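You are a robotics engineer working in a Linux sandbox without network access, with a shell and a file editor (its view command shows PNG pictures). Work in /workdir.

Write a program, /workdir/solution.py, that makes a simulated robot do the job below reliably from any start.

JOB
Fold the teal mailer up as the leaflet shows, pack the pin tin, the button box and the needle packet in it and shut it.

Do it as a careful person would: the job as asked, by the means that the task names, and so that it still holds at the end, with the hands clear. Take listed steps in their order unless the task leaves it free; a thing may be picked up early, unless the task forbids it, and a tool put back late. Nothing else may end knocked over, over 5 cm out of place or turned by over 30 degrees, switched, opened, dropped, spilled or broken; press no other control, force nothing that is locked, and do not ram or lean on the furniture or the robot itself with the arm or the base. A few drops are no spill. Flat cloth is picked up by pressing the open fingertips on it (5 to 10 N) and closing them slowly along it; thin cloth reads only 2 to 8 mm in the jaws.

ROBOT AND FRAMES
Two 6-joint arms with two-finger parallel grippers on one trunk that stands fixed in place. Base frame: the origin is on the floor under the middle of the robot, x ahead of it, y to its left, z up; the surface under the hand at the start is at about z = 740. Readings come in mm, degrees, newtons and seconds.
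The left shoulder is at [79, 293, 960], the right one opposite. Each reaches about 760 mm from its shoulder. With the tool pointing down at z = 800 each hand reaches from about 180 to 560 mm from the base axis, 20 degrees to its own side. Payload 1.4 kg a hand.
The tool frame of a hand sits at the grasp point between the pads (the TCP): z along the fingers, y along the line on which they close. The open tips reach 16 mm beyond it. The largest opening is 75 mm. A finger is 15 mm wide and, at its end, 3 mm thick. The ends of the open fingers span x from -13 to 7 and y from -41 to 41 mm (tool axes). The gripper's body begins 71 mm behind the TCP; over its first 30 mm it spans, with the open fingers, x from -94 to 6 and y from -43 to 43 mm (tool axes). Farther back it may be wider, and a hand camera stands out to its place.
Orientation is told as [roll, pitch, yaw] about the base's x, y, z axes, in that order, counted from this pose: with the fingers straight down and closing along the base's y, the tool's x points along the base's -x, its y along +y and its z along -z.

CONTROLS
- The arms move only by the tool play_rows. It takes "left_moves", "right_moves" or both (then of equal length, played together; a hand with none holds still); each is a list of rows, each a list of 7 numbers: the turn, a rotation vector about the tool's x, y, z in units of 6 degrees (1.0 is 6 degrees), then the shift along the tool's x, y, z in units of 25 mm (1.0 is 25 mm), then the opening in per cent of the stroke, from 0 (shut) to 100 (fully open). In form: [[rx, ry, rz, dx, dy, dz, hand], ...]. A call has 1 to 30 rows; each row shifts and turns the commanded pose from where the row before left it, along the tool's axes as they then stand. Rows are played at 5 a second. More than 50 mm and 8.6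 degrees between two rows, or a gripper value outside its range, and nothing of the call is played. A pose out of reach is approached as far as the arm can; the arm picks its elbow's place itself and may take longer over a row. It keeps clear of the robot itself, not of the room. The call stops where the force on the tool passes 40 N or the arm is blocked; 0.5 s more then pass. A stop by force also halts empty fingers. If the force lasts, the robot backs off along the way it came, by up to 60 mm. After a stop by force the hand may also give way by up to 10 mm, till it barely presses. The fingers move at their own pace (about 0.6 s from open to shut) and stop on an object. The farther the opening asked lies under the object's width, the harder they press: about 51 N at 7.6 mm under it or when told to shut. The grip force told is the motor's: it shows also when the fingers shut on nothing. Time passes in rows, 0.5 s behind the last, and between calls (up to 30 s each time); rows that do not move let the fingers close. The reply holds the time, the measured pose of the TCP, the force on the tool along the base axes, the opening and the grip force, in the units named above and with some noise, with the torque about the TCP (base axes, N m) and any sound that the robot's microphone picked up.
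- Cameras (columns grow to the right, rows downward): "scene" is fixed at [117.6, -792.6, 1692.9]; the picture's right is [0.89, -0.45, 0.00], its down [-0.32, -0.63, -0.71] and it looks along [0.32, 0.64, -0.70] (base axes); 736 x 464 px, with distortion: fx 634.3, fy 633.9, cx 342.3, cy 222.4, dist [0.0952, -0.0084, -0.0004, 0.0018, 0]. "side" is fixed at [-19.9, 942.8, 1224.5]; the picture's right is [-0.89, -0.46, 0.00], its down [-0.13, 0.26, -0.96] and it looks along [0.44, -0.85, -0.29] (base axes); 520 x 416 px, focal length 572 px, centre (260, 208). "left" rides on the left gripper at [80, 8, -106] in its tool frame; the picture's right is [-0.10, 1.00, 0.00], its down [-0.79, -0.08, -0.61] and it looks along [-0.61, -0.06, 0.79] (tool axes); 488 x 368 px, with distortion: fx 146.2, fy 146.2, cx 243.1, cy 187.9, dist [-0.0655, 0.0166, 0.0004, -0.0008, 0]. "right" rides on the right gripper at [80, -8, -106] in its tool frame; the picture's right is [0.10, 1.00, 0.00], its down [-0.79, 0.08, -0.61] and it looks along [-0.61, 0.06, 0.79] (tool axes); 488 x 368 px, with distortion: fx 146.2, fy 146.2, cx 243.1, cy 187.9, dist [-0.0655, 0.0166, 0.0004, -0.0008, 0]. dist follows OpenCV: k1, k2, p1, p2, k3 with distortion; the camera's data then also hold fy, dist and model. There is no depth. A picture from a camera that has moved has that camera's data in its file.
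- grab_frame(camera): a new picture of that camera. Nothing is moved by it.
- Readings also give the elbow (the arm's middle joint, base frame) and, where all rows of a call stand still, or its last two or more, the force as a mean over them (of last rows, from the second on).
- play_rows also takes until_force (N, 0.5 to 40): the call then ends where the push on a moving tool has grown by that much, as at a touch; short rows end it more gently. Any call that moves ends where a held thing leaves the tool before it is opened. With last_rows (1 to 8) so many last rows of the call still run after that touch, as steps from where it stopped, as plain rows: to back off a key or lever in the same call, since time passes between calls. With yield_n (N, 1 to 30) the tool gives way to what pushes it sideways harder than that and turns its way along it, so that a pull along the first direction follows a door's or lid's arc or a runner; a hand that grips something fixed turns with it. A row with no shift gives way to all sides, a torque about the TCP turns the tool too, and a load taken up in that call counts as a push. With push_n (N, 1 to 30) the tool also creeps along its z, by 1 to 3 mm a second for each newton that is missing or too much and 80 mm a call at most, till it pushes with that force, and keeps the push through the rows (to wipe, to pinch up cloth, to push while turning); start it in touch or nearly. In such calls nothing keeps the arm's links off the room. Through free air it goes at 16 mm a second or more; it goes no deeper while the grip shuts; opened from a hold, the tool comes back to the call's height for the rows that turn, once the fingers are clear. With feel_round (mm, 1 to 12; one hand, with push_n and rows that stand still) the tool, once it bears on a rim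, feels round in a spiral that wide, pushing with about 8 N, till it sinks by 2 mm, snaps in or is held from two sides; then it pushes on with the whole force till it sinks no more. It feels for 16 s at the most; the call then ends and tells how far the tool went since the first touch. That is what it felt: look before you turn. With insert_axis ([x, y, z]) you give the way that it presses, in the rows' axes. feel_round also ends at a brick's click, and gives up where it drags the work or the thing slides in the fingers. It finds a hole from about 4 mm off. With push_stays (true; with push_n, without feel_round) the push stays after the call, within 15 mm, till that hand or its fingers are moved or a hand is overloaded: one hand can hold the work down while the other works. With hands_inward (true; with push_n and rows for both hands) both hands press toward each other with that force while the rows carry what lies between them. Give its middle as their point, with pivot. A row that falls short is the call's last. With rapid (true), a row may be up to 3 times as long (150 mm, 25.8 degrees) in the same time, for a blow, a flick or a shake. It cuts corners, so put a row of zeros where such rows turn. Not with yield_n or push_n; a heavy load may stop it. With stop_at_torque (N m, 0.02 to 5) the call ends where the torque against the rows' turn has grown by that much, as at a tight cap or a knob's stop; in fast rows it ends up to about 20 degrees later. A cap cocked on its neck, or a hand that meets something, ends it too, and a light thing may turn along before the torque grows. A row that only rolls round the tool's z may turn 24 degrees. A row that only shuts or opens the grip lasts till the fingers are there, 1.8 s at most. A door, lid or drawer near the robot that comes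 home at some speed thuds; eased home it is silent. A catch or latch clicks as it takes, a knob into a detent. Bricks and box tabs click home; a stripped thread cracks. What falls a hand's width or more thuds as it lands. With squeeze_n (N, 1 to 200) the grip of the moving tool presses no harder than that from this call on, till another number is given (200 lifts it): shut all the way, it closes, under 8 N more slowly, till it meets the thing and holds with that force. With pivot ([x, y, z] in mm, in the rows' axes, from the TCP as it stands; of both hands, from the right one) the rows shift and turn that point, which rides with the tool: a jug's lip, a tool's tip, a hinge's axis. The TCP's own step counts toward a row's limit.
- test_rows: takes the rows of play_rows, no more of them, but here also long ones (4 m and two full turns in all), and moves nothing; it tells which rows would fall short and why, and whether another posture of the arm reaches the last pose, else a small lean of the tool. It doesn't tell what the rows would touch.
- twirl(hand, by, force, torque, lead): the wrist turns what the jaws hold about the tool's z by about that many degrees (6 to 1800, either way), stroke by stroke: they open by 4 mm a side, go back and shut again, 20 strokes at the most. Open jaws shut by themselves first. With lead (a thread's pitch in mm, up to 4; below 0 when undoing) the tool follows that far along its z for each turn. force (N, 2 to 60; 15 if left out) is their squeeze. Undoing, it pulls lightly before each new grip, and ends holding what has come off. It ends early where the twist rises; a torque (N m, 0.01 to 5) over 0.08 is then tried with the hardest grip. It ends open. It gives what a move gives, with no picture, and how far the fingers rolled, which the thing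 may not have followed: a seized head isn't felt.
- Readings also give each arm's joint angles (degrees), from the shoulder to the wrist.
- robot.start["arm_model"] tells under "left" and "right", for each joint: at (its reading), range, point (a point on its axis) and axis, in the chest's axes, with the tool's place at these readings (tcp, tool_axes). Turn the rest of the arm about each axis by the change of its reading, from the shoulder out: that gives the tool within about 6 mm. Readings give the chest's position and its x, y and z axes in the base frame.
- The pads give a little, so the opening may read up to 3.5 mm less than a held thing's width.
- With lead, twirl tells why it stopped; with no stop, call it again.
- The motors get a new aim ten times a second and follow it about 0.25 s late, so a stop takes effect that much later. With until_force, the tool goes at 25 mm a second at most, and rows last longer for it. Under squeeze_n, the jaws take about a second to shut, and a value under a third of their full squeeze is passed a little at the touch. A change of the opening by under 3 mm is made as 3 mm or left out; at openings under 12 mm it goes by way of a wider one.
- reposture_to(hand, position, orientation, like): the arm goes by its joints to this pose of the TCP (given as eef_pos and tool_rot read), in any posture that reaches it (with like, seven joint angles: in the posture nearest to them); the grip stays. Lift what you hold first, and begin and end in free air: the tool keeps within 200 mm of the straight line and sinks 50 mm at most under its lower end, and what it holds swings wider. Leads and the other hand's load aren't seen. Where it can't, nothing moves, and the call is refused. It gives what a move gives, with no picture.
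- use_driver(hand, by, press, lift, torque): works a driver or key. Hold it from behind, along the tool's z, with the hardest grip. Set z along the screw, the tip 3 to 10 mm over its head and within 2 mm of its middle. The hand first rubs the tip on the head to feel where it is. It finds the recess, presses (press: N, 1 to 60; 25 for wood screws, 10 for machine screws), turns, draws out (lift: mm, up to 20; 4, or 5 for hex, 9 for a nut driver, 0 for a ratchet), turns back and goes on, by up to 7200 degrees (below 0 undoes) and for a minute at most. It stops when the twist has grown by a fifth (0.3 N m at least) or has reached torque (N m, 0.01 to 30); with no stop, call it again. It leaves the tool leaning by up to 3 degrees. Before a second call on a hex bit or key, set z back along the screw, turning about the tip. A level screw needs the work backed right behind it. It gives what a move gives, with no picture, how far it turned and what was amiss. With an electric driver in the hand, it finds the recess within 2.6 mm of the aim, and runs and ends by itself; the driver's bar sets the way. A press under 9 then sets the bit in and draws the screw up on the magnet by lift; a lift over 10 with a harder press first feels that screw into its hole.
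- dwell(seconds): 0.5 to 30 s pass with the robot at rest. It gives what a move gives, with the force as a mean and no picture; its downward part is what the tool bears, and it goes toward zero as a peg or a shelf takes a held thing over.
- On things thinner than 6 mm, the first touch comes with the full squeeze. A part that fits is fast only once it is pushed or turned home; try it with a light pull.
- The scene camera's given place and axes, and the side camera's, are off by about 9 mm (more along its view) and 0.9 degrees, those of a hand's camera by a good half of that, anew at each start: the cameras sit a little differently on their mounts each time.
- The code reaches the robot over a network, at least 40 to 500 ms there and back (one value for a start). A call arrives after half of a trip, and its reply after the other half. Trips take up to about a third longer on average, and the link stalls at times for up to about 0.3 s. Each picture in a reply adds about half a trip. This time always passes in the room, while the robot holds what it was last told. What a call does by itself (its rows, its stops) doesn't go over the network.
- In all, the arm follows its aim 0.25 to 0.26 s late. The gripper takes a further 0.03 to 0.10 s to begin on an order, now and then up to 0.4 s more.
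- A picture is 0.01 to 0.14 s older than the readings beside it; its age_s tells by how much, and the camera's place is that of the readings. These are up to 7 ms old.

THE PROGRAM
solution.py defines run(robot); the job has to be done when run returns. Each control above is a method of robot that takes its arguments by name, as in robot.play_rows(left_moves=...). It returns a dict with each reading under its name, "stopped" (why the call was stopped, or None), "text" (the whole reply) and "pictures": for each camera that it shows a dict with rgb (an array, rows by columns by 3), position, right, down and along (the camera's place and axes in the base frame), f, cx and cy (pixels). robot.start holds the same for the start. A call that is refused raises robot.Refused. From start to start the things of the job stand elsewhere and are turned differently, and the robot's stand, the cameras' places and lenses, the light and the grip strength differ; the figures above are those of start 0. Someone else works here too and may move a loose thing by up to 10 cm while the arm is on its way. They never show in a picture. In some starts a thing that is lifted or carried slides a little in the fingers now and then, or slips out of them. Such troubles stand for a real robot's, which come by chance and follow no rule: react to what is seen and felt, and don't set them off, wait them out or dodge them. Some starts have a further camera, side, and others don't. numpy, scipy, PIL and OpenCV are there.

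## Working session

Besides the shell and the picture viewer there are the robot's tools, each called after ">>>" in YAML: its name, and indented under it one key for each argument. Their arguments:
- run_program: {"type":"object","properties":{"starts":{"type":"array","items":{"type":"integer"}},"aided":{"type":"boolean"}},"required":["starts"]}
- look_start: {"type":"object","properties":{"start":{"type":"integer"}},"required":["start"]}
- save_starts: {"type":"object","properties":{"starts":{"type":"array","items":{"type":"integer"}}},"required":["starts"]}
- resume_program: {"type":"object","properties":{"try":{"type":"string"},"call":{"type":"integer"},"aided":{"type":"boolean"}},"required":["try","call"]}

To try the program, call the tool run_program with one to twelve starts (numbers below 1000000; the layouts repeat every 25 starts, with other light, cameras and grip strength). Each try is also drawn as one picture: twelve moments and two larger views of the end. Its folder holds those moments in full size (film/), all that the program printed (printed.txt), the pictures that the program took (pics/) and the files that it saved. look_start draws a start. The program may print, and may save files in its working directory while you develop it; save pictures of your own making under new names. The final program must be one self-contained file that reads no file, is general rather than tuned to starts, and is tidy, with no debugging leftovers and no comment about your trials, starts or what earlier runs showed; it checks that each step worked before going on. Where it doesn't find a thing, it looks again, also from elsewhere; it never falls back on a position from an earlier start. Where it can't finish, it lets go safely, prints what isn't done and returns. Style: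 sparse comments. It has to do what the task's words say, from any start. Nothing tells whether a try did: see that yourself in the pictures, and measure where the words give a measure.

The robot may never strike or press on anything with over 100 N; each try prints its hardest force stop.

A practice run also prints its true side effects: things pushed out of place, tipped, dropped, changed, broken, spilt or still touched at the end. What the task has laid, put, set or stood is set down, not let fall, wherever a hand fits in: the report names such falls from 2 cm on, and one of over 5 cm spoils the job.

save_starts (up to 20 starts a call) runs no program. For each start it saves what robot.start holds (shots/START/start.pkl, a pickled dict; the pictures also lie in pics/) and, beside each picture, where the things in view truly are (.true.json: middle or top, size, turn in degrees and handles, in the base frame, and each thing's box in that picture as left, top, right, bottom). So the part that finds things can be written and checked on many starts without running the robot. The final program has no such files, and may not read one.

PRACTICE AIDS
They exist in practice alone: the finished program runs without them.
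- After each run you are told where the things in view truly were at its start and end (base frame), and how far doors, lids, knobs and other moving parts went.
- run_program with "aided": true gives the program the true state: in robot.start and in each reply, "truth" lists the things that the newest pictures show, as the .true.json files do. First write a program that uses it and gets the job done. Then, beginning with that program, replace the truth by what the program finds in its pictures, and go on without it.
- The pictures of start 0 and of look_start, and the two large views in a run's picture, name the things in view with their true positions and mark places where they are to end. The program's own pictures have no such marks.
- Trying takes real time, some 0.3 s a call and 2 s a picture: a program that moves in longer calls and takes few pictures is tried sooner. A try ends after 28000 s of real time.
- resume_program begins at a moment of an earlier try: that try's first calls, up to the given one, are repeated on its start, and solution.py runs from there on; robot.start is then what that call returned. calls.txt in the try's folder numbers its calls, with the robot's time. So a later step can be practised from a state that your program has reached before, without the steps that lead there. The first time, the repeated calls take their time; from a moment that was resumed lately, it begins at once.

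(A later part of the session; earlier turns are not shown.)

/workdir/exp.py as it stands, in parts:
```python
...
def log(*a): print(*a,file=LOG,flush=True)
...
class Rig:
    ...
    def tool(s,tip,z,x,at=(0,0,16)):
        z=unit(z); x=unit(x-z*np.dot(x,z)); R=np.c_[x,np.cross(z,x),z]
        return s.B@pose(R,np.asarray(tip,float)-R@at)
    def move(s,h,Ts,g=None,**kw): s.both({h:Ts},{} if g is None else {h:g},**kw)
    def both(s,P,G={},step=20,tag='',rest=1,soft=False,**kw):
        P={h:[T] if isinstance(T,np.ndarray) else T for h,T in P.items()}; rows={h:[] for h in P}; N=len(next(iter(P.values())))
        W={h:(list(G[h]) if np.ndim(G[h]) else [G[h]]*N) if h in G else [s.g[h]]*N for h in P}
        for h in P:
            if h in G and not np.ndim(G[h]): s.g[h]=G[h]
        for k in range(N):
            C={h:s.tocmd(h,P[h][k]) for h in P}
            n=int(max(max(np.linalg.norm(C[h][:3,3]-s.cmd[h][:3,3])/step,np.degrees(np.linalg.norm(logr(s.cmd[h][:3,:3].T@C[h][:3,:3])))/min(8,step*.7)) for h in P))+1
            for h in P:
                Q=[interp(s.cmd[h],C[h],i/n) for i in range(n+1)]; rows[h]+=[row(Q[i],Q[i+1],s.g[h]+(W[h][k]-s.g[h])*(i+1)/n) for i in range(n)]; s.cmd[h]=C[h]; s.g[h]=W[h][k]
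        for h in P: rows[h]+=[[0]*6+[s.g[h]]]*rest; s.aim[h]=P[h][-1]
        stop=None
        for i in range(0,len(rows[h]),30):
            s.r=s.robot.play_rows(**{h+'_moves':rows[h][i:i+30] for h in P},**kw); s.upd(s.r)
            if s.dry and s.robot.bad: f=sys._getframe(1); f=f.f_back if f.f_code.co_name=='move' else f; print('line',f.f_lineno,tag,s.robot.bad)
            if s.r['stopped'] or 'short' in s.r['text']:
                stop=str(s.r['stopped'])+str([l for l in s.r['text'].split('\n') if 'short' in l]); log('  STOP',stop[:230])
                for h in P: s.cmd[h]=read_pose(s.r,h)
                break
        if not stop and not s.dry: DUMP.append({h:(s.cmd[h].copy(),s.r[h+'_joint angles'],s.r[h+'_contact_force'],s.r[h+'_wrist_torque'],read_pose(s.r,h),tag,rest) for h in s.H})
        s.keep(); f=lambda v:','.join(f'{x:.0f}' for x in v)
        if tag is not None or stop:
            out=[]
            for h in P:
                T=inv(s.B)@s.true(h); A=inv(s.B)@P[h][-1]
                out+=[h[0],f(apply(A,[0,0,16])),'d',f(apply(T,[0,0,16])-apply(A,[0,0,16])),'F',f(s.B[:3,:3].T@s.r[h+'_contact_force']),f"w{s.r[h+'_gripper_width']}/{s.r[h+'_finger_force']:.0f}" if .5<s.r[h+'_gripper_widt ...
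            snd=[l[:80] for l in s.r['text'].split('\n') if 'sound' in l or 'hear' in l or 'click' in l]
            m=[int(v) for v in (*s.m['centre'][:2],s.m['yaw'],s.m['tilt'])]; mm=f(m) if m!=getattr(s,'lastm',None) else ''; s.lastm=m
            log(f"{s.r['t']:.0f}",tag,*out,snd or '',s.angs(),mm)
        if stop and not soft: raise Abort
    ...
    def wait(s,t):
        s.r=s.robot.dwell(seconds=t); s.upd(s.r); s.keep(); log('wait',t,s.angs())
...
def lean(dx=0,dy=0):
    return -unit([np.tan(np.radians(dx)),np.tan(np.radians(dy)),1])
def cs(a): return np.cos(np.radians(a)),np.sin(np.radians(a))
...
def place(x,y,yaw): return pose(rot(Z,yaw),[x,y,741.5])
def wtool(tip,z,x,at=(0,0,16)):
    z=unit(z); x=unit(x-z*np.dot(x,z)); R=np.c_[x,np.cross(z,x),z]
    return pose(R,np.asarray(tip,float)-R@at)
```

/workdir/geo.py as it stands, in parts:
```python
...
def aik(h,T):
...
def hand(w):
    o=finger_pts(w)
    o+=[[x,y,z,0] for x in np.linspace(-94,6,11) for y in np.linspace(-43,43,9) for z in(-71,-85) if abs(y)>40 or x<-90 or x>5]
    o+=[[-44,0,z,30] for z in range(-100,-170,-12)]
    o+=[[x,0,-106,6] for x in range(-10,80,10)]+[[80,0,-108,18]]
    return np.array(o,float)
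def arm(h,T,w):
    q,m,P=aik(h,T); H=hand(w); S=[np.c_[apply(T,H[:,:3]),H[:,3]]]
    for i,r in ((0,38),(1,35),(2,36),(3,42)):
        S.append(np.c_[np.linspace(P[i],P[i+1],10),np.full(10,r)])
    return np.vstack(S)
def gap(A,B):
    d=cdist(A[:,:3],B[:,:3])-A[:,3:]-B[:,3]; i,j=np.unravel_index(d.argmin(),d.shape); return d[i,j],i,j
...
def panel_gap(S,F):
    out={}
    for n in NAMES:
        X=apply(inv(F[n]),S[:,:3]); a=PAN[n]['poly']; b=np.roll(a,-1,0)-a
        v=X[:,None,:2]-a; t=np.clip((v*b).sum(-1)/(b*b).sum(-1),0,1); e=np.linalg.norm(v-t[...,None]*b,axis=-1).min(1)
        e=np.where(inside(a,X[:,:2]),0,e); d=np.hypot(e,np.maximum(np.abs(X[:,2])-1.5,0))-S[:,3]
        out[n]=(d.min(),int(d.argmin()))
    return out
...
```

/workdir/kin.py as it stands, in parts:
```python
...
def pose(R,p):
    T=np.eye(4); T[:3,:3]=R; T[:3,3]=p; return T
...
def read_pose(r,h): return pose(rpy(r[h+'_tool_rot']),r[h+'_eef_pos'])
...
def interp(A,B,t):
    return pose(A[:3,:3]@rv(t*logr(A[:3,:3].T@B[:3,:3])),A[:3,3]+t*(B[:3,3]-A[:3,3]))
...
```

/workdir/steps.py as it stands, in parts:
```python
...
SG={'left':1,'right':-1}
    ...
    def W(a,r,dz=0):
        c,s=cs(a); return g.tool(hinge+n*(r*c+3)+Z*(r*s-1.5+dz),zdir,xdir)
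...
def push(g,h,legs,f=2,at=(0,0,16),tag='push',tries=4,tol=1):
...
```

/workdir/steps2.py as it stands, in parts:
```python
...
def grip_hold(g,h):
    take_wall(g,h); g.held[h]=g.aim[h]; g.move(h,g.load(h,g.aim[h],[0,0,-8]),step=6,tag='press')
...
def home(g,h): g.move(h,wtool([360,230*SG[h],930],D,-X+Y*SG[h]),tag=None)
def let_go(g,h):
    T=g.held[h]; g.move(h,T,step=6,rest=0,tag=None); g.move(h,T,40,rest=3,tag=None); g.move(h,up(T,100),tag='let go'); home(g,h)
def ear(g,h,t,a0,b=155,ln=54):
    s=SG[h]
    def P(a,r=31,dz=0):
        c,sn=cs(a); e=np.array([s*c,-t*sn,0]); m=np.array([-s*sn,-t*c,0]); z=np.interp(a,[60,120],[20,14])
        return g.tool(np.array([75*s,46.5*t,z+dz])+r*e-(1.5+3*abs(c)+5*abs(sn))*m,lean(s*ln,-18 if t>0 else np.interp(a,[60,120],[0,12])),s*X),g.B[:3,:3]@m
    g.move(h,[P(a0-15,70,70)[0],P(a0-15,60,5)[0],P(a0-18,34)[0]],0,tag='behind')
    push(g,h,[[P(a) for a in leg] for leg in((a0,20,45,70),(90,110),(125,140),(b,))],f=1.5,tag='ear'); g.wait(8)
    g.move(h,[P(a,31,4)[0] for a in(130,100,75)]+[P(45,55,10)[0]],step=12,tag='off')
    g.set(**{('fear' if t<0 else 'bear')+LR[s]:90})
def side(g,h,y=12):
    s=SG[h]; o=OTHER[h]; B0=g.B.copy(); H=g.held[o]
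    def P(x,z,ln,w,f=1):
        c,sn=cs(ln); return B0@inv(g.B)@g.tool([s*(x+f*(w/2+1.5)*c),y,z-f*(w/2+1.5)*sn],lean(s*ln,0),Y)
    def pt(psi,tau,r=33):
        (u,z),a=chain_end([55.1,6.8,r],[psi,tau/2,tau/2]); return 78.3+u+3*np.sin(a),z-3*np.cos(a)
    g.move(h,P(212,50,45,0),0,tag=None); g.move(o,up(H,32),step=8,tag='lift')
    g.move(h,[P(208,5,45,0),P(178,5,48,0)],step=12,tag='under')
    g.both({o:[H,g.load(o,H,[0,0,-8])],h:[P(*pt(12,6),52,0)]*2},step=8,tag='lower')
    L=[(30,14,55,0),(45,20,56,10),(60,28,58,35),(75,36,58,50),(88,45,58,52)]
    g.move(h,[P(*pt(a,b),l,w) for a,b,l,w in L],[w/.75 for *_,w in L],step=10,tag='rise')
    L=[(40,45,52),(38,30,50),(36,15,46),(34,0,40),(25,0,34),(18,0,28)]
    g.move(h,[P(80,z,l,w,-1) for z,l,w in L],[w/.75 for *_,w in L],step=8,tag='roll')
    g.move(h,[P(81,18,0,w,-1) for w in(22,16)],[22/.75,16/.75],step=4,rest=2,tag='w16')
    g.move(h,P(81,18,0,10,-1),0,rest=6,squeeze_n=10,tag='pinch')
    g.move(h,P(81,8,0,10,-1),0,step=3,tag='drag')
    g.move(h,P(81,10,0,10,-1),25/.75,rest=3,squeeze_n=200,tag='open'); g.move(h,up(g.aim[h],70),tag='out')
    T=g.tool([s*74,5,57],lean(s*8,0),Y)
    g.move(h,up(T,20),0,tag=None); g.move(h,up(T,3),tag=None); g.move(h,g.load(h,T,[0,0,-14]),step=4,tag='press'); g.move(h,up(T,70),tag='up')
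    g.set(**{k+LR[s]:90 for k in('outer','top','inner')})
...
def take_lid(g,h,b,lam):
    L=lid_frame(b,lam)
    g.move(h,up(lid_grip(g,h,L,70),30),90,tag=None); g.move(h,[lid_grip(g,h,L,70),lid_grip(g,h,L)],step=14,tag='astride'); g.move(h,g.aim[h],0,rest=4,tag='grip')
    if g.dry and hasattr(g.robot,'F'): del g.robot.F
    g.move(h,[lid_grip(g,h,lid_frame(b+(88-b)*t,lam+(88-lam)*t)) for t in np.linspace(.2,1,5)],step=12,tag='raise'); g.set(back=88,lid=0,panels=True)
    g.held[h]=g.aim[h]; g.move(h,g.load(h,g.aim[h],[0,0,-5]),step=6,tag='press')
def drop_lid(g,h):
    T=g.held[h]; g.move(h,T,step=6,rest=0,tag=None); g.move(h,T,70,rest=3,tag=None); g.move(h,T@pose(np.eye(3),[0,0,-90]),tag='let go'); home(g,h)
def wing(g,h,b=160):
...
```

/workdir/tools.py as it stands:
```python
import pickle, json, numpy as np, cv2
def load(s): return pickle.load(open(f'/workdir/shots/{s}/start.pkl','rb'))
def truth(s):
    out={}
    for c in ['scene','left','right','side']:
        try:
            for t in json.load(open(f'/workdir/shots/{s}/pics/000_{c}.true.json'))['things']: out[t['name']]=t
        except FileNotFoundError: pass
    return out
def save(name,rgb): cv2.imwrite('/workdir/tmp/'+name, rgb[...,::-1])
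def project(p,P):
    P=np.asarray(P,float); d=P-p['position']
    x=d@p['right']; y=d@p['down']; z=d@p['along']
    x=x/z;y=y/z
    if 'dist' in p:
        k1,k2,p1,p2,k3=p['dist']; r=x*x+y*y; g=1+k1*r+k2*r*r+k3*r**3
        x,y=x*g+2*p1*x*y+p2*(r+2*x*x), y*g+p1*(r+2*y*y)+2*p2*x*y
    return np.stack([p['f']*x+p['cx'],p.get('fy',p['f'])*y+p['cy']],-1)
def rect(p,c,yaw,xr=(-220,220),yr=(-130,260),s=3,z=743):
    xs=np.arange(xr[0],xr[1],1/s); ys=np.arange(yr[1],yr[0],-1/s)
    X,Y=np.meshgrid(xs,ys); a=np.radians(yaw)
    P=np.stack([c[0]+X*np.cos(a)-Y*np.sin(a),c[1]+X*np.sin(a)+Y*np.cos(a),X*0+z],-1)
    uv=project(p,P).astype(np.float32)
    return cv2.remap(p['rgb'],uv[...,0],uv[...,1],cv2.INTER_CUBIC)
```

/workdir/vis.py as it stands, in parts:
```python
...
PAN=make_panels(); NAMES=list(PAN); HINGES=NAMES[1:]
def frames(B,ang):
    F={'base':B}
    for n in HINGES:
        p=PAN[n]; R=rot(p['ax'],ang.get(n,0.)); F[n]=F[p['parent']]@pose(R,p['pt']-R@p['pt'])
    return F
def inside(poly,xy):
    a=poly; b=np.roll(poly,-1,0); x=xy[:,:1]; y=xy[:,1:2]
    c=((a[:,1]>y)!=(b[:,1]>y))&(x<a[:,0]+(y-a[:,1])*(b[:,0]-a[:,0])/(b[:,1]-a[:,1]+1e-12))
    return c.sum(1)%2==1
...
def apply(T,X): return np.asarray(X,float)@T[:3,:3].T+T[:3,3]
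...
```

```bash
cd /workdir; cat > tmp/e1.py <<'E'
import sys; sys.path.insert(0,'/workdir')
from geo import *
from exp import lean,wtool,X,Y,Z,cs
H=hand(0)
def G(tip,lx,ly,ang,xd=X):
    T=wtool(tip,lean(lx,ly),xd); S=np.c_[apply(T,H[:,:3]),H[:,3]]
    g=panel_gap(S,frames(np.eye(4),ang)); return {k:round(v[0],1) for k,v in g.items() if v[0]<9}, round((S[40:,2]-S[40:,3]).min())
for lid in(-38,-30):
  A=dict(back=84,lid=lid,front=90,bearR=-24,fearR=92)
  for lx,ly in((54,-18),(60,-10),(64,-5),(64,-15),(54,-30)):
    print(lid,lx,ly)
    for tip in([122,76,18],[112,76,18],[104,73,18],[104,66,18]):
        print('   ',tip,G(tip,lx,ly,A))
E
python3 tmp/e1.py
```

```text
-38 54 -18
    [122, 76, 18] ({'bearR': np.float64(5.5)}, 11)
    [112, 76, 18] ({'bearR': np.float64(0.0)}, 11)
    [104, 73, 18] ({'bearR': np.float64(0.0), 'wingR': np.float64(6.0)}, 11)
    [104, 66, 18] ({'bearR': np.float64(0.0)}, 11)
-38 60 -10
    [122, 76, 18] ({'bearR': np.float64(6.5)}, -6)
    [112, 76, 18] ({'bearR': np.float64(2.9)}, -6)
    [104, 73, 18] ({'bearR': np.float64(0.1), 'wingR': np.float64(5.6)}, -6)
    [104, 66, 18] ({'bearR': np.float64(0.0)}, -6)
-38 64 -5
    [122, 76, 18] ({'bearR': np.float64(7.2)}, -17)
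    [112, 76, 18] ({'bearR': np.float64(3.6)}, -17)
    [104, 73, 18] ({'bearR': np.float64(0.7), 'wingR': np.float64(6.1)}, -17)
    [104, 66, 18] ({'bearR': np.float64(0.0)}, -17)
-38 64 -15
    [122, 76, 18] ({'bearR': np.float64(6.5)}, -15)
    [112, 76, 18] ({'bearR': np.float64(1.7)}, -15)
    [104, 73, 18] ({'bearR': np.float64(0.0)}, -15)
    [104, 66, 18] ({'bearR': np.float64(0.0)}, -15)
-38 54 -30
    [122, 76, 18] ({'bearR': np.float64(4.9)}, 16)
    [112, 76, 18] ({'bearR': np.float64(0.0)}, 16)
    [104, 73, 18] ({'bearR': np.float64(0.0)}, 16)
    [104, 66, 18] ({'bearR': np.float64(0.0)}, 16)
-30 54 -18
    [122, 76, 18] ({'bearR': np.float64(5.5)}, 11)
    [112, 76, 18] ({'bearR': np.float64(0.0), 'wingR': np.float64(6.7)}, 11)
    [104, 73, 18] ({'bearR': np.float64(0.0), 'wingR': np.float64(4.7)}, 11)
    [104, 66, 18] ({'bearR': np.float64(0.0)}, 11)
-30 60 -10
    [122, 76, 18] ({'bearR': np.float64(6.5)}, -6)
    [112, 76, 18] ({'bearR': np.float64(2.9)}, -6)
    [104, 73, 18] ({'bearR': np.float64(0.1), 'wingR': np.float64(3.0)}, -6)
    [104, 66, 18] ({'bearR': np.float64(0.0), 'wingR': np.float64(7.1)}, -6)
-30 64 -5
    [122, 76, 18] ({'bearR': np.float64(7.2)}, -17)
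    [112, 76, 18] ({'bearR': np.float64(3.6)}, -17)
    [104, 73, 18] ({'bearR': np.float64(0.7), 'wingR': np.float64(6.5)}, -17)
    [104, 66, 18] ({'bearR': np.float64(0.0), 'wingR': np.float64(8.1)}, -17)
-30 64 -15
    [122, 76, 18] ({'bearR': np.float64(6.5)}, -15)
    [112, 76, 18] ({'bearR': np.float64(1.7)}, -15)
    [104, 73, 18] ({'bearR': np.float64(0.0)}, -15)
    [104, 66, 18] ({'bearR': np.float64(0.0)}, -15)
-30 54 -30
    [122, 76, 18] ({'bearR': np.float64(4.9)}, 16)
    [112, 76, 18] ({'bearR': np.float64(0.0)}, 16)
    [104, 73, 18] ({'bearR': np.float64(0.0)}, 16)
    [104, 66, 18] ({'bearR': np.float64(0.0)}, 16)
```

```bash
cd /workdir; cat > tmp/e1.py <<'E'
import sys; sys.path.insert(0,'/workdir')
from geo import *
from exp import lean,wtool,X,Y,Z,D,cs,place
import itertools
B=place(410,-30,90)
hold=B@wtool([-30,-46.5,0],D,-X,(0,0,0))@pose(rot(Y,-38),[0,0,-30])@pose(np.eye(3),[0,0,-16])
HS=arm('right',hold,2)
def pg(S,F,names):
    out={}
    for n in names:
        Xp=apply(inv(F[n]),S[:,:3]); a=PAN[n]['poly']; b=np.roll(a,-1,0)-a
        v=Xp[:,None,:2]-a; t=np.clip((v*b).sum(-1)/(b*b).sum(-1),0,1); e=np.linalg.norm(v-t[...,None]*b,axis=-1).min(1)
        e=np.where(inside(a,Xp[:,:2]),0,e); out[n]=(np.hypot(e,np.maximum(np.abs(Xp[:,2])-1.5,0))-S[:,3]).min()
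    return out
res=[]
for lx,ly,az in itertools.product((15,25,35,45),(0,-8,-16),(180,160,140,120,90)):
    worst=(99,''); offs=[]
    for a in(-30,0,45,90,125,155):
        A=dict(back=84 if a<100 else 78,lid=-34,front=90,bearR=a,fearR=92); F=frames(B,A)
        c,sn=cs(a); e=np.array([c,-sn,0]); m=np.array([-sn,-c,0])
        for off in np.arange(30,0,-1.5):
            T=B@wtool(np.array([75,46.5+2,20])+30*e-off*m,lean(lx,ly),np.array([*cs(az),0])); S=arm('left',T,0)
            if pg(S[:150],F,['bearR'])['bearR']<.8: break
        offs.append(off)
        g=pg(S[:-20],F,['back','lid','wingR','fearR','front','tuck']); g['ik']=aik('left',T)[1].min(); g['arm']=gap(S,HS)[0]-5; g['tab']=(S[40:,2]-S[40:,3]).min()-743
        k=min(g,key=g.get)
        if g[k]<worst[0]: worst=(round(float(g[k]),1),k,a)
    res.append((worst,lx,ly,az,[float(o) for o in offs]))
for r in sorted(res,key=lambda r:-r[0][0])[:12]: print(r)
E
python3 tmp/e1.py
```

```text
((9.1, 'wingR', -30), 35, -8, 160, [22.5, 10.5, 6.0, 7.5, 6.0, 6.0])
((8.6, 'wingR', -30), 35, -16, 160, [28.5, 13.5, 7.5, 7.5, 6.0, 4.5])
((7.3, 'wingR', -30), 35, 0, 160, [21.0, 9.0, 6.0, 7.5, 7.5, 6.0])
((5.2, 'wingR', -30), 45, 0, 140, [30.0, 13.5, 6.0, 6.0, 6.0, 7.5])
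((3.4, 'tab', 155), 45, -8, 140, [30.0, 13.5, 6.0, 6.0, 6.0, 6.0])
((2.5, 'wingR', -30), 35, -16, 140, [30.0, 15.0, 4.5, 7.5, 6.0, 6.0])
((1.5, 'fearR', 155), 45, 0, 120, [30.0, 19.5, 7.5, 6.0, 6.0, 6.0])
((1.1, 'ik', 155), 35, -16, 180, [19.5, 15.0, 9.0, 7.5, 6.0, 3.0])
((0.8, 'wingR', -30), 25, 0, 160, [19.5, 10.5, 7.5, 9.0, 7.5, 6.0])
((0.8, 'ik', 155), 25, -16, 180, [21.0, 15.0, 9.0, 7.5, 6.0, 4.5])
((0.6, 'wingR', -30), 25, -8, 160, [25.5, 12.0, 7.5, 9.0, 7.5, 6.0])
((0.6, 'fearR', 125), 45, 0, 90, [30.0, 19.5, 9.0, 3.0, 6.0, 6.0])
```

```bash
cd /workdir
python3 - <<'E'
s=open('steps2.py').read()
a=s.index('def ear('); b=s.index('def side(')
s=s[:a]+'''FH=np.array([0,6,12,21,28,34,42,50,59,66]); FX=np.array([-8,-11,-17,-26,-33,-40,-52,-68,-88,-92]); FT=np.array([3,3,3.5,5,7,9,12,16,21,23])
FING=np.array([[x,s*np.interp(h,FH,FT),16-h] for h in range(0,66,2) for x in np.linspace(np.interp(h,FH,FX),7,12) for s in(-1,1)])
def touch(g,T,name,ang):
    F=frames(g.B,ang)[name]; p=apply(inv(F)@T,FING); k=inside(PAN[name]['poly'],p[:,:2])
    return pose(np.eye(3),-F[:3,2]*(p[k,2].max()+1.5))@T,F[:3,2]
def ear(g,h,t,a0,b=155):
    s=SG[h]; name=('fear' if t<0 else 'bear')+LR[s]; wall='front' if t<0 else 'back'
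    def P(a,r=30,dz=0):
        A={wall:90 if t<0 else np.interp(a,[60,120],[88,78]),name:a}; F=inv(g.B)@frames(g.B,A)[name]
        tip=apply(F,[s*(75+r),t*(46.5+np.interp(a,[60,120],[20,16])),0])
        T=g.tool(tip,lean(s*52,np.interp(a,[60,120],[0,12])),s*X) if t<0 else g.tool(tip,lean(s*35,-8),np.array([-s,.33,0]))
        T,n=touch(g,T,name,A); return up(T,dz),n
    T,n=P(a0); back=pose(np.eye(3),-7*n)@T; out=pose(np.eye(3),g.B[:3,0]*s*30)@back
    g.move(h,up(out,110),0,tag=None); g.move(h,[out,back],0,tag='behind')
    push(g,h,[[P(a) for a in leg] for leg in((a0,0,20,45,70),(90,110),(125,140),(b,))],f=1.5,tag='ear'); g.wait(8)
    g.move(h,[P(a,30,2)[0] for a in(130,100,75)]+[pose(np.eye(3),g.B[:3,0]*s*25+Z*15)@P(60)[0],pose(np.eye(3),g.B[:3,0]*s*45+Z*110)@P(60)[0]],step=12,tag='off')
    g.set(**{name:90})
'''+s[b:]
open('steps2.py','w').write(s)
E
cat > solution.py <<'E'
import sys; sys.path.insert(0,'/workdir')
from steps2 import *
START=16
@guarded
def run(robot):
    g=Rig(robot,START); g.set(at=(406,-31,90),back=84,lid=-38,front=90,bearL=-24,bearR=-24,fearL=94,panels=True)
    if g.dry: grip_hold(g,'left')
    g.move('right',up(g.aim['right'],110),tag=None)
    ear(g,'right',1,-24); home(g,'right'); let_go(g,'left'); grip_hold(g,'right')
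    ear(g,'left',1,-24); ear(g,'left',-1,-6)
    side(g,'left'); home(g,'left'); let_go(g,'right'); grip_hold(g,'left')
    side(g,'right'); g.pic('right')
    b=g.ang['back']; take_lid(g,'right',b,b+g.ang['lid']); let_go(g,'left')
    wing(g,'left'); home(g,'left'); drop_lid(g,'right'); g.pic('scene')
    b=g.ang['back']; take_lid(g,'left',b,b+g.ang['lid'])
    wing(g,'right'); home(g,'right'); drop_lid(g,'left'); g.pic('scene'); log(g.ang)
E
python3 dry.py 16 | head -24
```

```text
line 5 None [arms 2 finger/finger]
line 5 astride [arms 4 rail/finger]
line 5 grip [l-front 0 finger@0]
line 7 press [l-front 0 finger@0]
line 8 None [right ik -15 j4]
line 26 None [right ik -8 j4]
line 26 behind [r-bearL 3 finger@28]
line 113 ear f1.5 [r-bearL 0 finger@21]
line 12 None [l-front 0 finger@0]
line 5 grip [r-front 0 finger@0]
line 7 press [r-front 0 finger@0]
line 26 behind [l-bearR 3 finger@28]
line 113 ear f1.5 [l-bearR 0 finger@21]
line 113 ear f1.5 [l-fearR 0 finger@0]
line 36 lift [r-front 0 finger@0]
line 37 under [l-innerR 0 finger@0]
line 38 lower [r-front 0 finger@0]
line 42 roll [l-bearR 2 finger@12] [l-fearR 2 finger@12]
line 43 w16 [l-fearR 3 finger@21] [l-bearR 3 finger@28]
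line 44 pinch [l-fearR 0 finger@12] [l-bearR 0 finger@0]
line 45 drag [l-fearR 0 finger@12] [l-bearR 0 finger@0]
line 12 None [r-front 0 finger@0]
line 5 grip [l-front 0 finger@0]
line 7 press [l-front 0 finger@0]
```

>>> resume_program:
  try: "045_start16"
  call: 81
  aided: true

```text
start 16: the program ran to its end; ended at 332 s after 41 calls; force stops 0; side effects: parcel front is still touched; parcel right side is still touched; parcel right inner is still touched; picture: runs/046_start16/film.png
truly, at the start (base frame, mm): teal mailer middle [381.0, -85.0, 741.0], turned -96.0 degrees; pin tin middle [453.0, 193.0, 748.0], turned 127.0 degrees; teal mailer inside top [385.0, -85.0, 743.0], turned -96.0 degrees; button box middle [558.0, 167.0, 748.0], turned -42.0 degrees; needle packet middle [563.0, 77.0, 748.0], turned 71.0 degrees; teal mailer front wall middle [308.0, -77.0, 741.0], turned to -0.0 degrees (shut 90.0, open 0.0); teal mailer left front ear middle [319.0, 17.0, 741.0], turned to -0.0 degrees (shut 90.0, open 0.0); teal mailer right front ear middle [299.0, -172.0, 741.0], turned to -0.0 degrees (shut 90.0, open 0.0); teal mailer left outer wall middle [392.0, 21.0, 741.0], turned to -0.0 degrees (shut 90.0, open 0.0); teal mailer right outer wall middle [370.0, -190.0, 741.0], turned to -0.0 degrees (shut 90.0, open 0.0); teal mailer back wall middle [455.0, -92.0, 741.0], turned to -0.0 degrees (shut 90.0, open 0.0); teal mailer left wall top middle [395.0, 52.0, 741.0], turned to -0.0 degrees (shut 90.0, open 0.0); teal mailer right wall top middle [367.0, -221.0, 741.0], turned to -0.0 degrees (shut 90.0, open 0.0); teal mailer left back ear middle [463.0, 2.0, 741.0], turned to 0.0 degrees (shut 90.0, open 0.0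); teal mailer right back ear middle [444.0, -186.0, 741.0], turned to 0.0 degrees (shut 90.0, open 0.0); teal mailer left inner wall middle [398.0, 81.0, 741.0], turned to -0.0 degrees (shut 90.0, open 0.0)
truly, at the end (base frame, mm): teal mailer middle [411.0, -40.0, 741.0], turned 92.0 degrees; pin tin middle [454.0, 193.0, 748.0], turned 128.0 degrees; teal mailer inside top [407.0, -41.0, 743.0], turned 92.0 degrees; button box middle [558.0, 167.0, 748.0], turned -42.0 degrees; needle packet middle [563.0, 77.0, 748.0], turned 71.0 degrees; teal mailer right inner wall middle [409.0, 27.0, 772.0], turned to 93.0 degrees (shut 90.0, open 0.0); teal mailer right outer wall middle [408.0, 38.0, 769.0], turned to 89.0 degrees (shut 90.0, open 0.0); teal mailer right back ear middle [372.0, 34.0, 773.0], turned to 89.1 degrees (shut 90.0, open 0.0); teal mailer right wall top middle [408.0, 35.0, 797.0], turned to 77.0 degrees (shut 90.0, open 0.0); teal mailer front wall middle [458.0, -39.0, 769.0], turned to 89.7 degrees (shut 90.0, open 0.0); teal mailer left front ear middle [440.0, -113.0, 767.0], turned to 94.4 degrees (shut 90.0, open 0.0); teal mailer right front ear middle [435.0, 36.0, 767.0], turned to 89.3 degrees (shut 90.0, open 0.0); teal mailer back wall middle [355.0, -42.0, 767.0], turned to 70.3 degrees (shut 90.0, open 0.0); teal mailer left outer wall middle [415.0, -146.0, 742.0], turned to 0.7 degrees (shut 90.0, open 0.0); teal mailer right lid wing middle [305.0, 43.0, 817.0], turned to 0.3 degrees (shut 90.0, open 0.0); teal mailer left back ear middle [362.0, -137.0, 767.0], turned to 8.0 degrees (shut 90.0, open 0.0)
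truly, parts that move: teal mailer front wall turns from 90 (shut) to 0 (open) degrees: -0 at the start, -0 to 92.3 on the way, 89.7 at the end; teal mailer left front ear turns from 90 (shut) to 0 (open) degrees: -0 at the start, -6.2 to 158.9 on the way, 94.4 at the end; teal mailer right front ear turns from 90 (shut) to 0 (open) degrees: -0 at the start, -6.2 to 156.5 on the way, 89.3 at the end; teal mailer left outer wall turns from 90 (shut) to 0 (open) degrees: -0 at the start, -0.4 to 0.7 on the way, 0.7 at the end; teal mailer right outer wall turns from 90 (shut) to 0 (open) degrees: -0 at the start, -0.2 to 90.6 on the way, 89 at the end; teal mailer back wall turns from 90 (shut) to 0 (open) degrees: -0 at the start, -0 to 96.3 on the way, 70.3 at the end; teal mailer left wall top turns from 90 (shut) to 0 (open) degrees: -0 at the start, -0 to 1.2 on the way, 1.1 at the end; teal mailer right wall top turns from 90 (shut) to 0 (open) degrees: -0 at the start, -0.2 to 83.6 on the way, 77 at the end
```

```bash
cd /workdir; ./lg 1 110
```

```text
== 046_start16 122 332.1 s pl
state from dir/runs/045_start16/state.pkl
215 behind r -92,82,19 d -2,4,2 F -0,-1,1 front=90 lid=-38 fearR=-6 back=82 fearL=94 bearL=-25 bearR=-24 406,-31,90,0
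218 ear f1.5 r -91,24,23 d -5,15,-2 F -6,6,1 front=91 back=96 bearL=28 408,-30,91,1
219 ear f4.7 r -70,29,27 d -13,17,-6 F -10,6,4 bearL=29 411,-27,90,0
221 ear f4.1 r -59,41,23 d -10,16,-4 F -6,2,2 
222 ear f0.0 r -55,36,20 d -11,21,-3 F -11,3,6 topL=1 
wait 8 bearL=30
235 off r -137,39,131 d 2,2,1 F 0,-2,-1 front=92 back=86 outerR=1 bearL=8 419,-29,93,0
244 let go l 30,-45,130 d 2,0,-3 F -0,1,0 w30.6/0 front=84 back=85 412,-31,92,0
254 astride r -30,-46,30 d -0,2,3 F -1,-0,1 w34.1/0 
256 grip r -29,-49,30 d 0,3,2 F 0,-0,1 w2.5/60 front=90 lid=-39 back=83 410,-32,92,0
258 press r -39,-40,19 d 9,-5,12 F -1,-1,13 w2.5/60 
264 behind l 92,82,19 d 1,2,-1 F 1,1,1 
267 ear f1.5 l 90,20,23 d 5,7,-2 F 2,3,1 front=91 back=94 outerR=-0 bearR=51 410,-32,92,1
269 ear f2.9 l 68,22,25 d 4,1,-2 F 1,1,0 front=90 back=81 bearR=106 410,-32,92,0
270 ear f2.7 l 56,32,22 d 2,-0,-1 F 1,-2,0 back=71 bearR=136 
271 ear f1.2 l 51,35,20 d 1,0,-1 F -0,-2,-1 bearR=151 
wait 8 back=70
284 off l 141,25,131 d 1,1,-4 F -0,-0,-1 bearR=90 
292 behind l 103,-64,20 d -0,1,-0 F 1,1,1 
295 ear f1.5 l 89,-19,21 d 3,-1,-3 F 1,-1,-1 fearR=64 
296 ear f1.3 l 68,-18,20 d 4,3,-4 F 1,-0,-0 fearR=102 
298 ear f1.8 l 53,-29,21 d 2,4,-2 F 2,2,1 fearR=141 
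299 ear f1.3 l 49,-34,19 d 1,3,-2 F 2,2,1 fearR=156 
wait 8 
312 off l 141,-24,130 d 0,1,-2 F -1,-0,1 fearR=93 
317 lift r -28,-47,62 d -0,2,-1 F 0,-1,-1 w2.5/60 front=73 outerR=1 412,-33,92,16
320 under l 187,13,4 d 5,2,-3 F 4,1,0 front=76 outerR=2 411,-40,92,14
322 lower r -29,-39,19 d 2,-5,11 F -6,-1,14 w2.5/60 l 182,13,19 d 7,2,-7 F 3,-0,0 front=90 outerR=4 topR=6 innerR=6 411,-42,92,0
326 rise l 81,13,64 d 2,3,-0 F 2,1,0 w52.8/0 outerR=91 topR=9 bearR=90 innerR=7 411,-41,92,0
330 roll l 74,13,18 d -5,2,1 F -1,1,2 w27.8/1 topR=84 bearR=89 innerR=70 
 STOP stopped in row 4 (left hand): the held thing left the tool; the commanded pose is now the measured one[]
332 w16 l 80,13,18 d -7,2,1 F -0,-1,2 w15.5/5 fearR=89 outerR=89 topR=77 innerR=93 411,-40,92,0
```

```bash
cd /workdir
python3 - <<'E'
s=open('/workdir/tmp/e1.py').read()
s=s[:s.index('res=[]')]+'''
from steps2 import FING
res=[]
for lx,ly,az in itertools.product((24,28,32),(4,8,12),(185,175,165,155)):
    worst=(99,''); offs=[]
    for a in(-38,-20,0,25,45):
        A=dict(back=84 if a<0 else 92,lid=-34,front=90,bearR=a,fearR=92); F=frames(B,A)
        tip=apply(inv(B)@F['bearR'],[75+33,46.5+11,0])
        T=B@wtool(tip,lean(lx,ly),np.array([*cs(az),0]))
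        p=apply(inv(F['bearR'])@T,FING); k=inside(PAN['bearR']['poly'],p[:,:2]); c=p[k][p[k,2].argmax()]
        T=pose(np.eye(3),-F['bearR'][:3,2]*(c[2]+1.5))@T; S=arm('left',T,0)
        offs.append((round(c[0]-75),round(c[1]-46.5)))
        g=pg(S[:-20],F,['back','lid','wingR','fearR','front','tuck']); g['ik']=aik('left',T)[1].min(); g['arm']=gap(S,HS)[0]-5; g['tab']=(S[40:,2]-S[40:,3]).min()-740
        k=min(g,key=g.get)
        if g[k]<worst[0]: worst=(round(float(g[k]),1),k,a)
    res.append((worst,lx,ly,az,offs))
for r in sorted(res,key=lambda r:-r[0][0])[:14]: print(r)
'''
open('/workdir/tmp/e2.py','w').write(s)
E
cd tmp; python3 e2.py
```

```text
((8.9, 'ik', -38), 32, 12, 175, [(42, 12), (41, 10), (40, 8), (28, 15), (30, 15)])
((8.7, 'ik', -38), 32, 8, 175, [(41, 37), (42, 37), (40, 8), (28, 15), (30, 15)])
((8.5, 'ik', -38), 32, 4, 175, [(41, 38), (41, 37), (39, 7), (28, 15), (30, 15)])
((7.8, 'wingR', -38), 32, 8, 165, [(42, 36), (42, 11), (41, 10), (27, 15), (29, 15)])
((7.3, 'wingR', -38), 32, 4, 165, [(42, 37), (42, 34), (41, 9), (27, 15), (29, 15)])
((7.3, 'wingR', -38), 32, 12, 165, [(42, 13), (42, 12), (39, 9), (41, 9), (28, 15)])
((7.0, 'ik', -38), 28, 4, 175, [(42, 37), (41, 34), (40, 8), (28, 15), (30, 15)])
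((5.6, 'tuck', -38), 28, 8, 175, [(42, 35), (42, 35), (40, 8), (28, 15), (30, 15)])
((5.4, 'wingR', -38), 24, 4, 175, [(42, 34), (41, 36), (40, 8), (28, 14), (30, 14)])
((5.2, 'wingR', -38), 32, 12, 155, [(42, 16), (42, 13), (42, 12), (40, 10), (27, 15)])
((2.1, 'wingR', -38), 32, 8, 155, [(42, 17), (42, 13), (41, 12), (40, 9), (28, 15)])
((1.3, 'tuck', -38), 28, 12, 175, [(42, 13), (41, 11), (40, 8), (28, 15), (29, 15)])
((1.2, 'wingR', -38), 28, 12, 155, [(42, 18), (42, 17), (42, 13), (41, 10), (27, 14)])
((1.0, 'wingR', -38), 32, 4, 155, [(42, 37), (42, 12), (41, 11), (40, 9), (28, 15)])
```

```bash
cd /workdir; python3 - <<'E'
s=open('steps2.py').read()
s=s.replace("tip=apply(F,[s*(75+r),t*(46.5+np.interp(a,[60,120],[20,16])),0])","tip=apply(F,[s*(75+r+(3*(a<80) if t>0 else 0)),t*(46.5+np.interp(a,[60,120],[20 if t<0 else 11,16])),0])")
s=s.replace("g.tool(tip,lean(s*35,-8),np.array([-s,.33,0]))","g.tool(tip,lean(s*32,np.interp(a,[60,120],[10,-8])),np.array([-s,.15,0]))")
s=s.replace("for leg in((a0,0,20,45,70),(90,110),(125,140),(b,))],f=1.5,tag='ear')","for leg in((a0,0,20,40),(55,70),(90,110),(125,140),(b,))],f=1.5,tag='ear')")
open('steps2.py','w').write(s)
s=open('exp.py').read()
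s=s.replace("""        for i in range(0,len(rows[h]),30):
""","""        i=-30
        while (i:=i+30)<len(rows[h]):
""")
s=s.replace("""            if s.r['stopped'] or 'short' in s.r['text']:""","""            if s.r['stopped'] and 'left the tool' in s.r['stopped']:
                log('  (left the tool)')
                for h in P: s.cmd[h]=read_pose(s.r,h)
                return s.both({h:P[h][-1] for h in P},{h:W[h][-1] for h in P},step=step,tag=tag,rest=rest,soft=soft,**kw)
            if s.r['stopped'] or 'short' in s.r['text']:""")
open('exp.py','w').write(s)
E
python3 dry.py 16 | sed -n 5,16p
```

```text
line 8 None [right ik -15 j4]
line 26 None [right ik -7 j4]
line 113 ear f1.5 [r-bearL 0 finger@6]
line 12 None [l-front 0 finger@0]
line 5 grip [r-front 0 finger@0]
line 7 press [r-front 0 finger@0]
line 113 ear f1.5 [l-bearR 0 finger@6]
line 113 ear f1.5 [l-fearR 0 finger@0]
line 36 lift [r-front 0 finger@0]
line 37 under [l-innerR 0 finger@0]
line 38 lower [r-front 0 finger@0]
line 42 roll [l-bearR 2 finger@0] [l-fearR 2 finger@28]
```

>>> resume_program:
  try: "045_start16"
  call: 81
  aided: true

```text
start 16: the program ran to its end; ended at 409 s after 79 calls; force stops 0; side effects: parcel front is still touched; picture: runs/047_start16/film.png
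truly, at the start (base frame, mm): teal mailer middle [381.0, -85.0, 741.0], turned -96.0 degrees; pin tin middle [453.0, 193.0, 748.0], turned 127.0 degrees; teal mailer inside top [385.0, -85.0, 743.0], turned -96.0 degrees; button box middle [558.0, 167.0, 748.0], turned -42.0 degrees; needle packet middle [563.0, 77.0, 748.0], turned 71.0 degrees; teal mailer front wall middle [308.0, -77.0, 741.0], turned to -0.0 degrees (shut 90.0, open 0.0); teal mailer left front ear middle [319.0, 17.0, 741.0], turned to -0.0 degrees (shut 90.0, open 0.0); teal mailer right front ear middle [299.0, -172.0, 741.0], turned to -0.0 degrees (shut 90.0, open 0.0); teal mailer left outer wall middle [392.0, 21.0, 741.0], turned to -0.0 degrees (shut 90.0, open 0.0); teal mailer right outer wall middle [370.0, -190.0, 741.0], turned to -0.0 degrees (shut 90.0, open 0.0); teal mailer back wall middle [455.0, -92.0, 741.0], turned to -0.0 degrees (shut 90.0, open 0.0); teal mailer left wall top middle [395.0, 52.0, 741.0], turned to -0.0 degrees (shut 90.0, open 0.0); teal mailer right wall top middle [367.0, -221.0, 741.0], turned to -0.0 degrees (shut 90.0, open 0.0); teal mailer left back ear middle [463.0, 2.0, 741.0], turned to 0.0 degrees (shut 90.0, open 0.0); teal mailer right back ear middle [444.0, -186.0, 741.0], turned to 0.0 degrees (shut 90.0, open 0.0); teal mailer left inner wall middle [398.0, 81.0, 741.0], turned to -0.0 degrees (shut 90.0, open 0.0)
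truly, at the end (base frame, mm): teal mailer middle [406.0, -29.0, 742.0], turned 91.0 degrees; pin tin middle [453.0, 193.0, 748.0], turned 127.0 degrees; teal mailer inside top [402.0, -29.0, 743.0], turned 91.0 degrees; button box middle [558.0, 167.0, 748.0], turned -42.0 degrees; needle packet middle [563.0, 77.0, 748.0], turned 71.0 degrees; teal mailer right front ear middle [431.0, 46.0, 767.0], turned to 92.2 degrees (shut 90.0, open 0.0); teal mailer front wall middle [452.0, -28.0, 769.0], turned to 90.5 degrees (shut 90.0, open 0.0); teal mailer right back ear middle [371.0, 46.0, 772.0], turned to 88.6 degrees (shut 90.0, open 0.0); teal mailer right outer wall middle [404.0, 77.0, 742.0], turned to 0.6 degrees (shut 90.0, open 0.0); teal mailer tuck flap middle [252.0, -32.0, 860.0], turned to -0.3 degrees (shut 90.0, open 0.0); teal mailer back wall middle [352.0, -30.0, 768.0], turned to 74.8 degrees (shut 90.0, open 0.0); teal mailer left lid wing middle [310.0, -117.0, 821.0], turned to 0.3 degrees (shut 90.0, open 0.0); teal mailer right wall top middle [403.0, 108.0, 742.0], turned to 0.9 degrees (shut 90.0, open 0.0); teal mailer left front ear middle [434.0, -103.0, 767.0], turned to 89.8 degrees (shut 90.0, open 0.0); teal mailer right inner wall middle [403.0, 138.0, 743.0], turned to 1.0 degrees (shut 90.0, open 0.0); teal mailer left back ear middle [374.0, -106.0, 772.0], turned to 86.6 degrees (shut 90.0, open 0.0)
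truly, parts that move: teal mailer front wall turns from 90 (shut) to 0 (open) degrees: -0 at the start, -0 to 90.7 on the way, 90.5 at the end; teal mailer left front ear turns from 90 (shut) to 0 (open) degrees: -0 at the start, -0 to 94.5 on the way, 89.8 at the end; teal mailer right front ear turns from 90 (shut) to 0 (open) degrees: -0 at the start, -6.2 to 155.3 on the way, 92.2 at the end; teal mailer left outer wall turns from 90 (shut) to 0 (open) degrees: -0 at the start, -0 to 90.6 on the way, 45.6 at the end; teal mailer right outer wall turns from 90 (shut) to 0 (open) degrees: -0 at the start, -0 to 1.9 on the way, 0.6 at the end; teal mailer back wall turns from 90 (shut) to 0 (open) degrees: -0 at the start, -0 to 91.7 on the way, 74.8 at the end; teal mailer left wall top turns from 90 (shut) to 0 (open) degrees: -0 at the start, -0 to 61.3 on the way, 33.3 at the end; teal mailer right wall top turns from 90 (shut) to 0 (open) degrees: -0 at the start, -0.8 to 1 on the way, 0.9 at the end
```

```bash
cd /workdir; ./lg 1 110
```

```text
== 047_start16 160 408.7 s pl
state from dir/runs/045_start16/state.pkl
215 behind r -97,77,10 d -1,3,3 F 0,-0,-1 front=90 lid=-38 fearR=-6 back=81 fearL=94 bearL=-24 bearR=-24 406,-32,90,0
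217 ear f1.5 r -103,28,14 d -1,8,1 F 0,2,-1 back=89 bearL=35 406,-32,91,1
219 ear f2.1 r -90,18,17 d -2,3,-1 F -1,2,0 bearL=67 406,-32,91,0
220 ear f1.9 r -69,22,22 d -4,1,-1 F -2,1,2 back=82 bearL=103 
222 ear f1.8 r -55,32,21 d -1,1,0 F -0,-2,-0 back=74 bearL=136 
223 ear f0.4 r -50,34,19 d -2,0,-0 F 0,-2,-1 bearL=146 
wait 8 
236 off r -143,22,122 d 0,3,-1 F 1,-1,-1 bearL=87 
246 let go l 33,-49,130 d -0,2,-3 F -0,-1,-1 w30.6/0 front=84 408,-33,91,0
255 astride r -30,-46,30 d -2,2,3 F 1,0,-0 w34.1/0 
257 grip r -30,-48,30 d -1,2,2 F -0,2,-0 w2.5/59 front=90 406,-33,91,0
259 press r -41,-40,19 d 8,-6,11 F -0,2,9 w2.5/60 
265 behind l 98,77,10 d 0,4,1 F 1,1,2 
268 ear f1.5 l 102,26,14 d 2,6,-2 F 1,3,1 back=92 bearR=33 
269 ear f1.6 l 91,16,17 d 3,7,-3 F 2,2,1 bearR=60 406,-33,91,1
271 ear f2.1 l 69,21,23 d 3,0,-3 F 1,1,1 back=81 bearR=108 406,-33,91,0
272 ear f1.4 l 56,29,21 d 3,-0,-2 F 0,-1,0 back=75 bearR=135 
273 ear f0.9 l 50,35,19 d 1,-1,-2 F -0,-1,-1 back=74 bearR=150 
wait 8 
286 off l 143,22,122 d -0,2,-2 F -0,0,-0 bearR=89 
294 behind l 103,-64,20 d -0,3,1 F 0,2,1 
296 ear f1.5 l 102,-28,20 d 1,-5,-1 F -0,-3,-1 fearR=32 405,-34,91,0
298 ear f1.3 l 91,-20,21 d 2,0,-2 F 1,-3,-2 fearR=64 
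299 ear f1.1 l 70,-19,19 d 2,5,-4 F 1,0,-0 fearR=103 
301 ear f1.4 l 55,-29,20 d 0,5,-1 F 2,2,1 fearR=140 
302 ear f1.1 l 50,-35,19 d -0,4,-1 F 1,3,2 fearR=155 
wait 8 
315 off l 140,-24,130 d -0,2,-3 F -0,-0,-1 fearR=92 405,-33,91,0
320 lift r -28,-46,62 d -1,2,-1 F 1,-1,-1 w2.5/60 front=72 outerR=1 409,-35,91,17
323 under l 187,15,4 d 4,1,-3 F 4,0,1 front=75 outerR=2 topR=-1 408,-41,91,15
325 lower r -40,-39,19 d 8,-6,11 F -0,-1,10 w2.5/60 l 173,14,19 d 1,2,-3 F 1,0,-0 front=90 outerR=1 topR=1 innerR=1 407,-34,91,0
329 rise l 73,14,64 d 1,4,1 F 1,1,-0 w50.2/0 
333 roll l 66,14,18 d -1,3,0 F -0,-0,1 w28.2/0 
335 w16 l 73,14,18 d 0,4,-2 F -2,-2,-0 w16.0/0 
338 pinch l 76,14,18 d -0,4,-1 F 1,2,-0 w2.6/12 front=91 back=73 bearR=90 407,-34,91,1
339 drag l 76,14,8 d 0,4,6 F 1,4,10 w2.6/12 front=90 back=74 407,-34,91,0
341 open l 76,14,10 d 0,4,1 F 1,1,0 w24.6/0 bearR=89 
343 out l 76,14,80 d -0,4,-2 F 0,1,-1 w24.6/0 
347 press l 83,4,44 d -1,3,0 F 0,0,0 
349 up l 74,5,127 d -0,2,-2 F -0,1,-1 
357 let go r -30,-47,130 d 1,1,0 F -1,-0,-1 w29.5/0 front=85 407,-33,91,0
367 astride l 30,-46,30 d -1,2,1 F 0,-0,1 w34.1/0 
369 grip l 30,-49,30 d -1,3,1 F -0,0,1 w2.5/60 front=90 lid=-39 404,-33,91,0
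370 press l 43,-40,17 d -12,-7,11 F 2,2,12 w2.5/60 
375 lift l 29,-47,62 d -0,3,-2 F 1,1,-1 w2.5/60 front=73 outerL=1 406,-32,91,18
378 under r -185,13,4 d -6,2,-3 F -2,-2,-0 front=75 405,-27,91,16
380 lower l 37,-38,17 d -8,-6,11 F 6,2,14 w2.5/59 r -178,14,19 d -5,1,-4 F -3,1,-0 front=91 back=75 outerL=7 innerL=6 topL=7 406,-27,91,0
384 rise r -78,14,64 d 0,2,0 F -3,-1,-1 w52.9/0 bearL=91 outerL=91 innerL=11 topL=13 
388 roll r -70,14,18 d 3,1,4 F 1,-0,2 w27.8/0 bearL=89 outerL=90 innerL=91 topL=61 
390 w16 r -77,14,18 d 3,1,2 F 3,-1,-0 w16.4/0 fearL=90 innerL=110 topL=60 
392 pinch r -79,14,18 d 3,2,1 F 3,-3,1 w8.5/33 outerL=90 innerL=119 topL=61 406,-28,91,0
394 drag r -79,14,8 d 3,2,9 F 0,1,14 w8.5/33 
395 open r -79,14,10 d 3,2,3 F 0,-1,2 w24.4/0 innerL=114 topL=55 
397 out r -79,14,80 d 2,3,1 F 0,-0,-1 w24.4/0 bearL=87 outerL=52 innerL=67 topL=33 
401 press r -80,3,46 d 5,3,10 F -0,-3,13 bearL=88 outerL=46 innerL=83 topL=38 406,-29,91,0
403 up r -73,5,127 d -0,1,-0 F 0,-0,-1 bearL=87 innerL=67 topL=33 
 STOP None['right hand out of reach, approached as far as the arm can: row 1 (row 1: joint 3 at its end (1 is at the shoulder); short by 10.0 mm and 0.0 degrees)']
409 astride r -32,115,91 d -46,43,65 F -1,-0,1 w67.3/0 
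```

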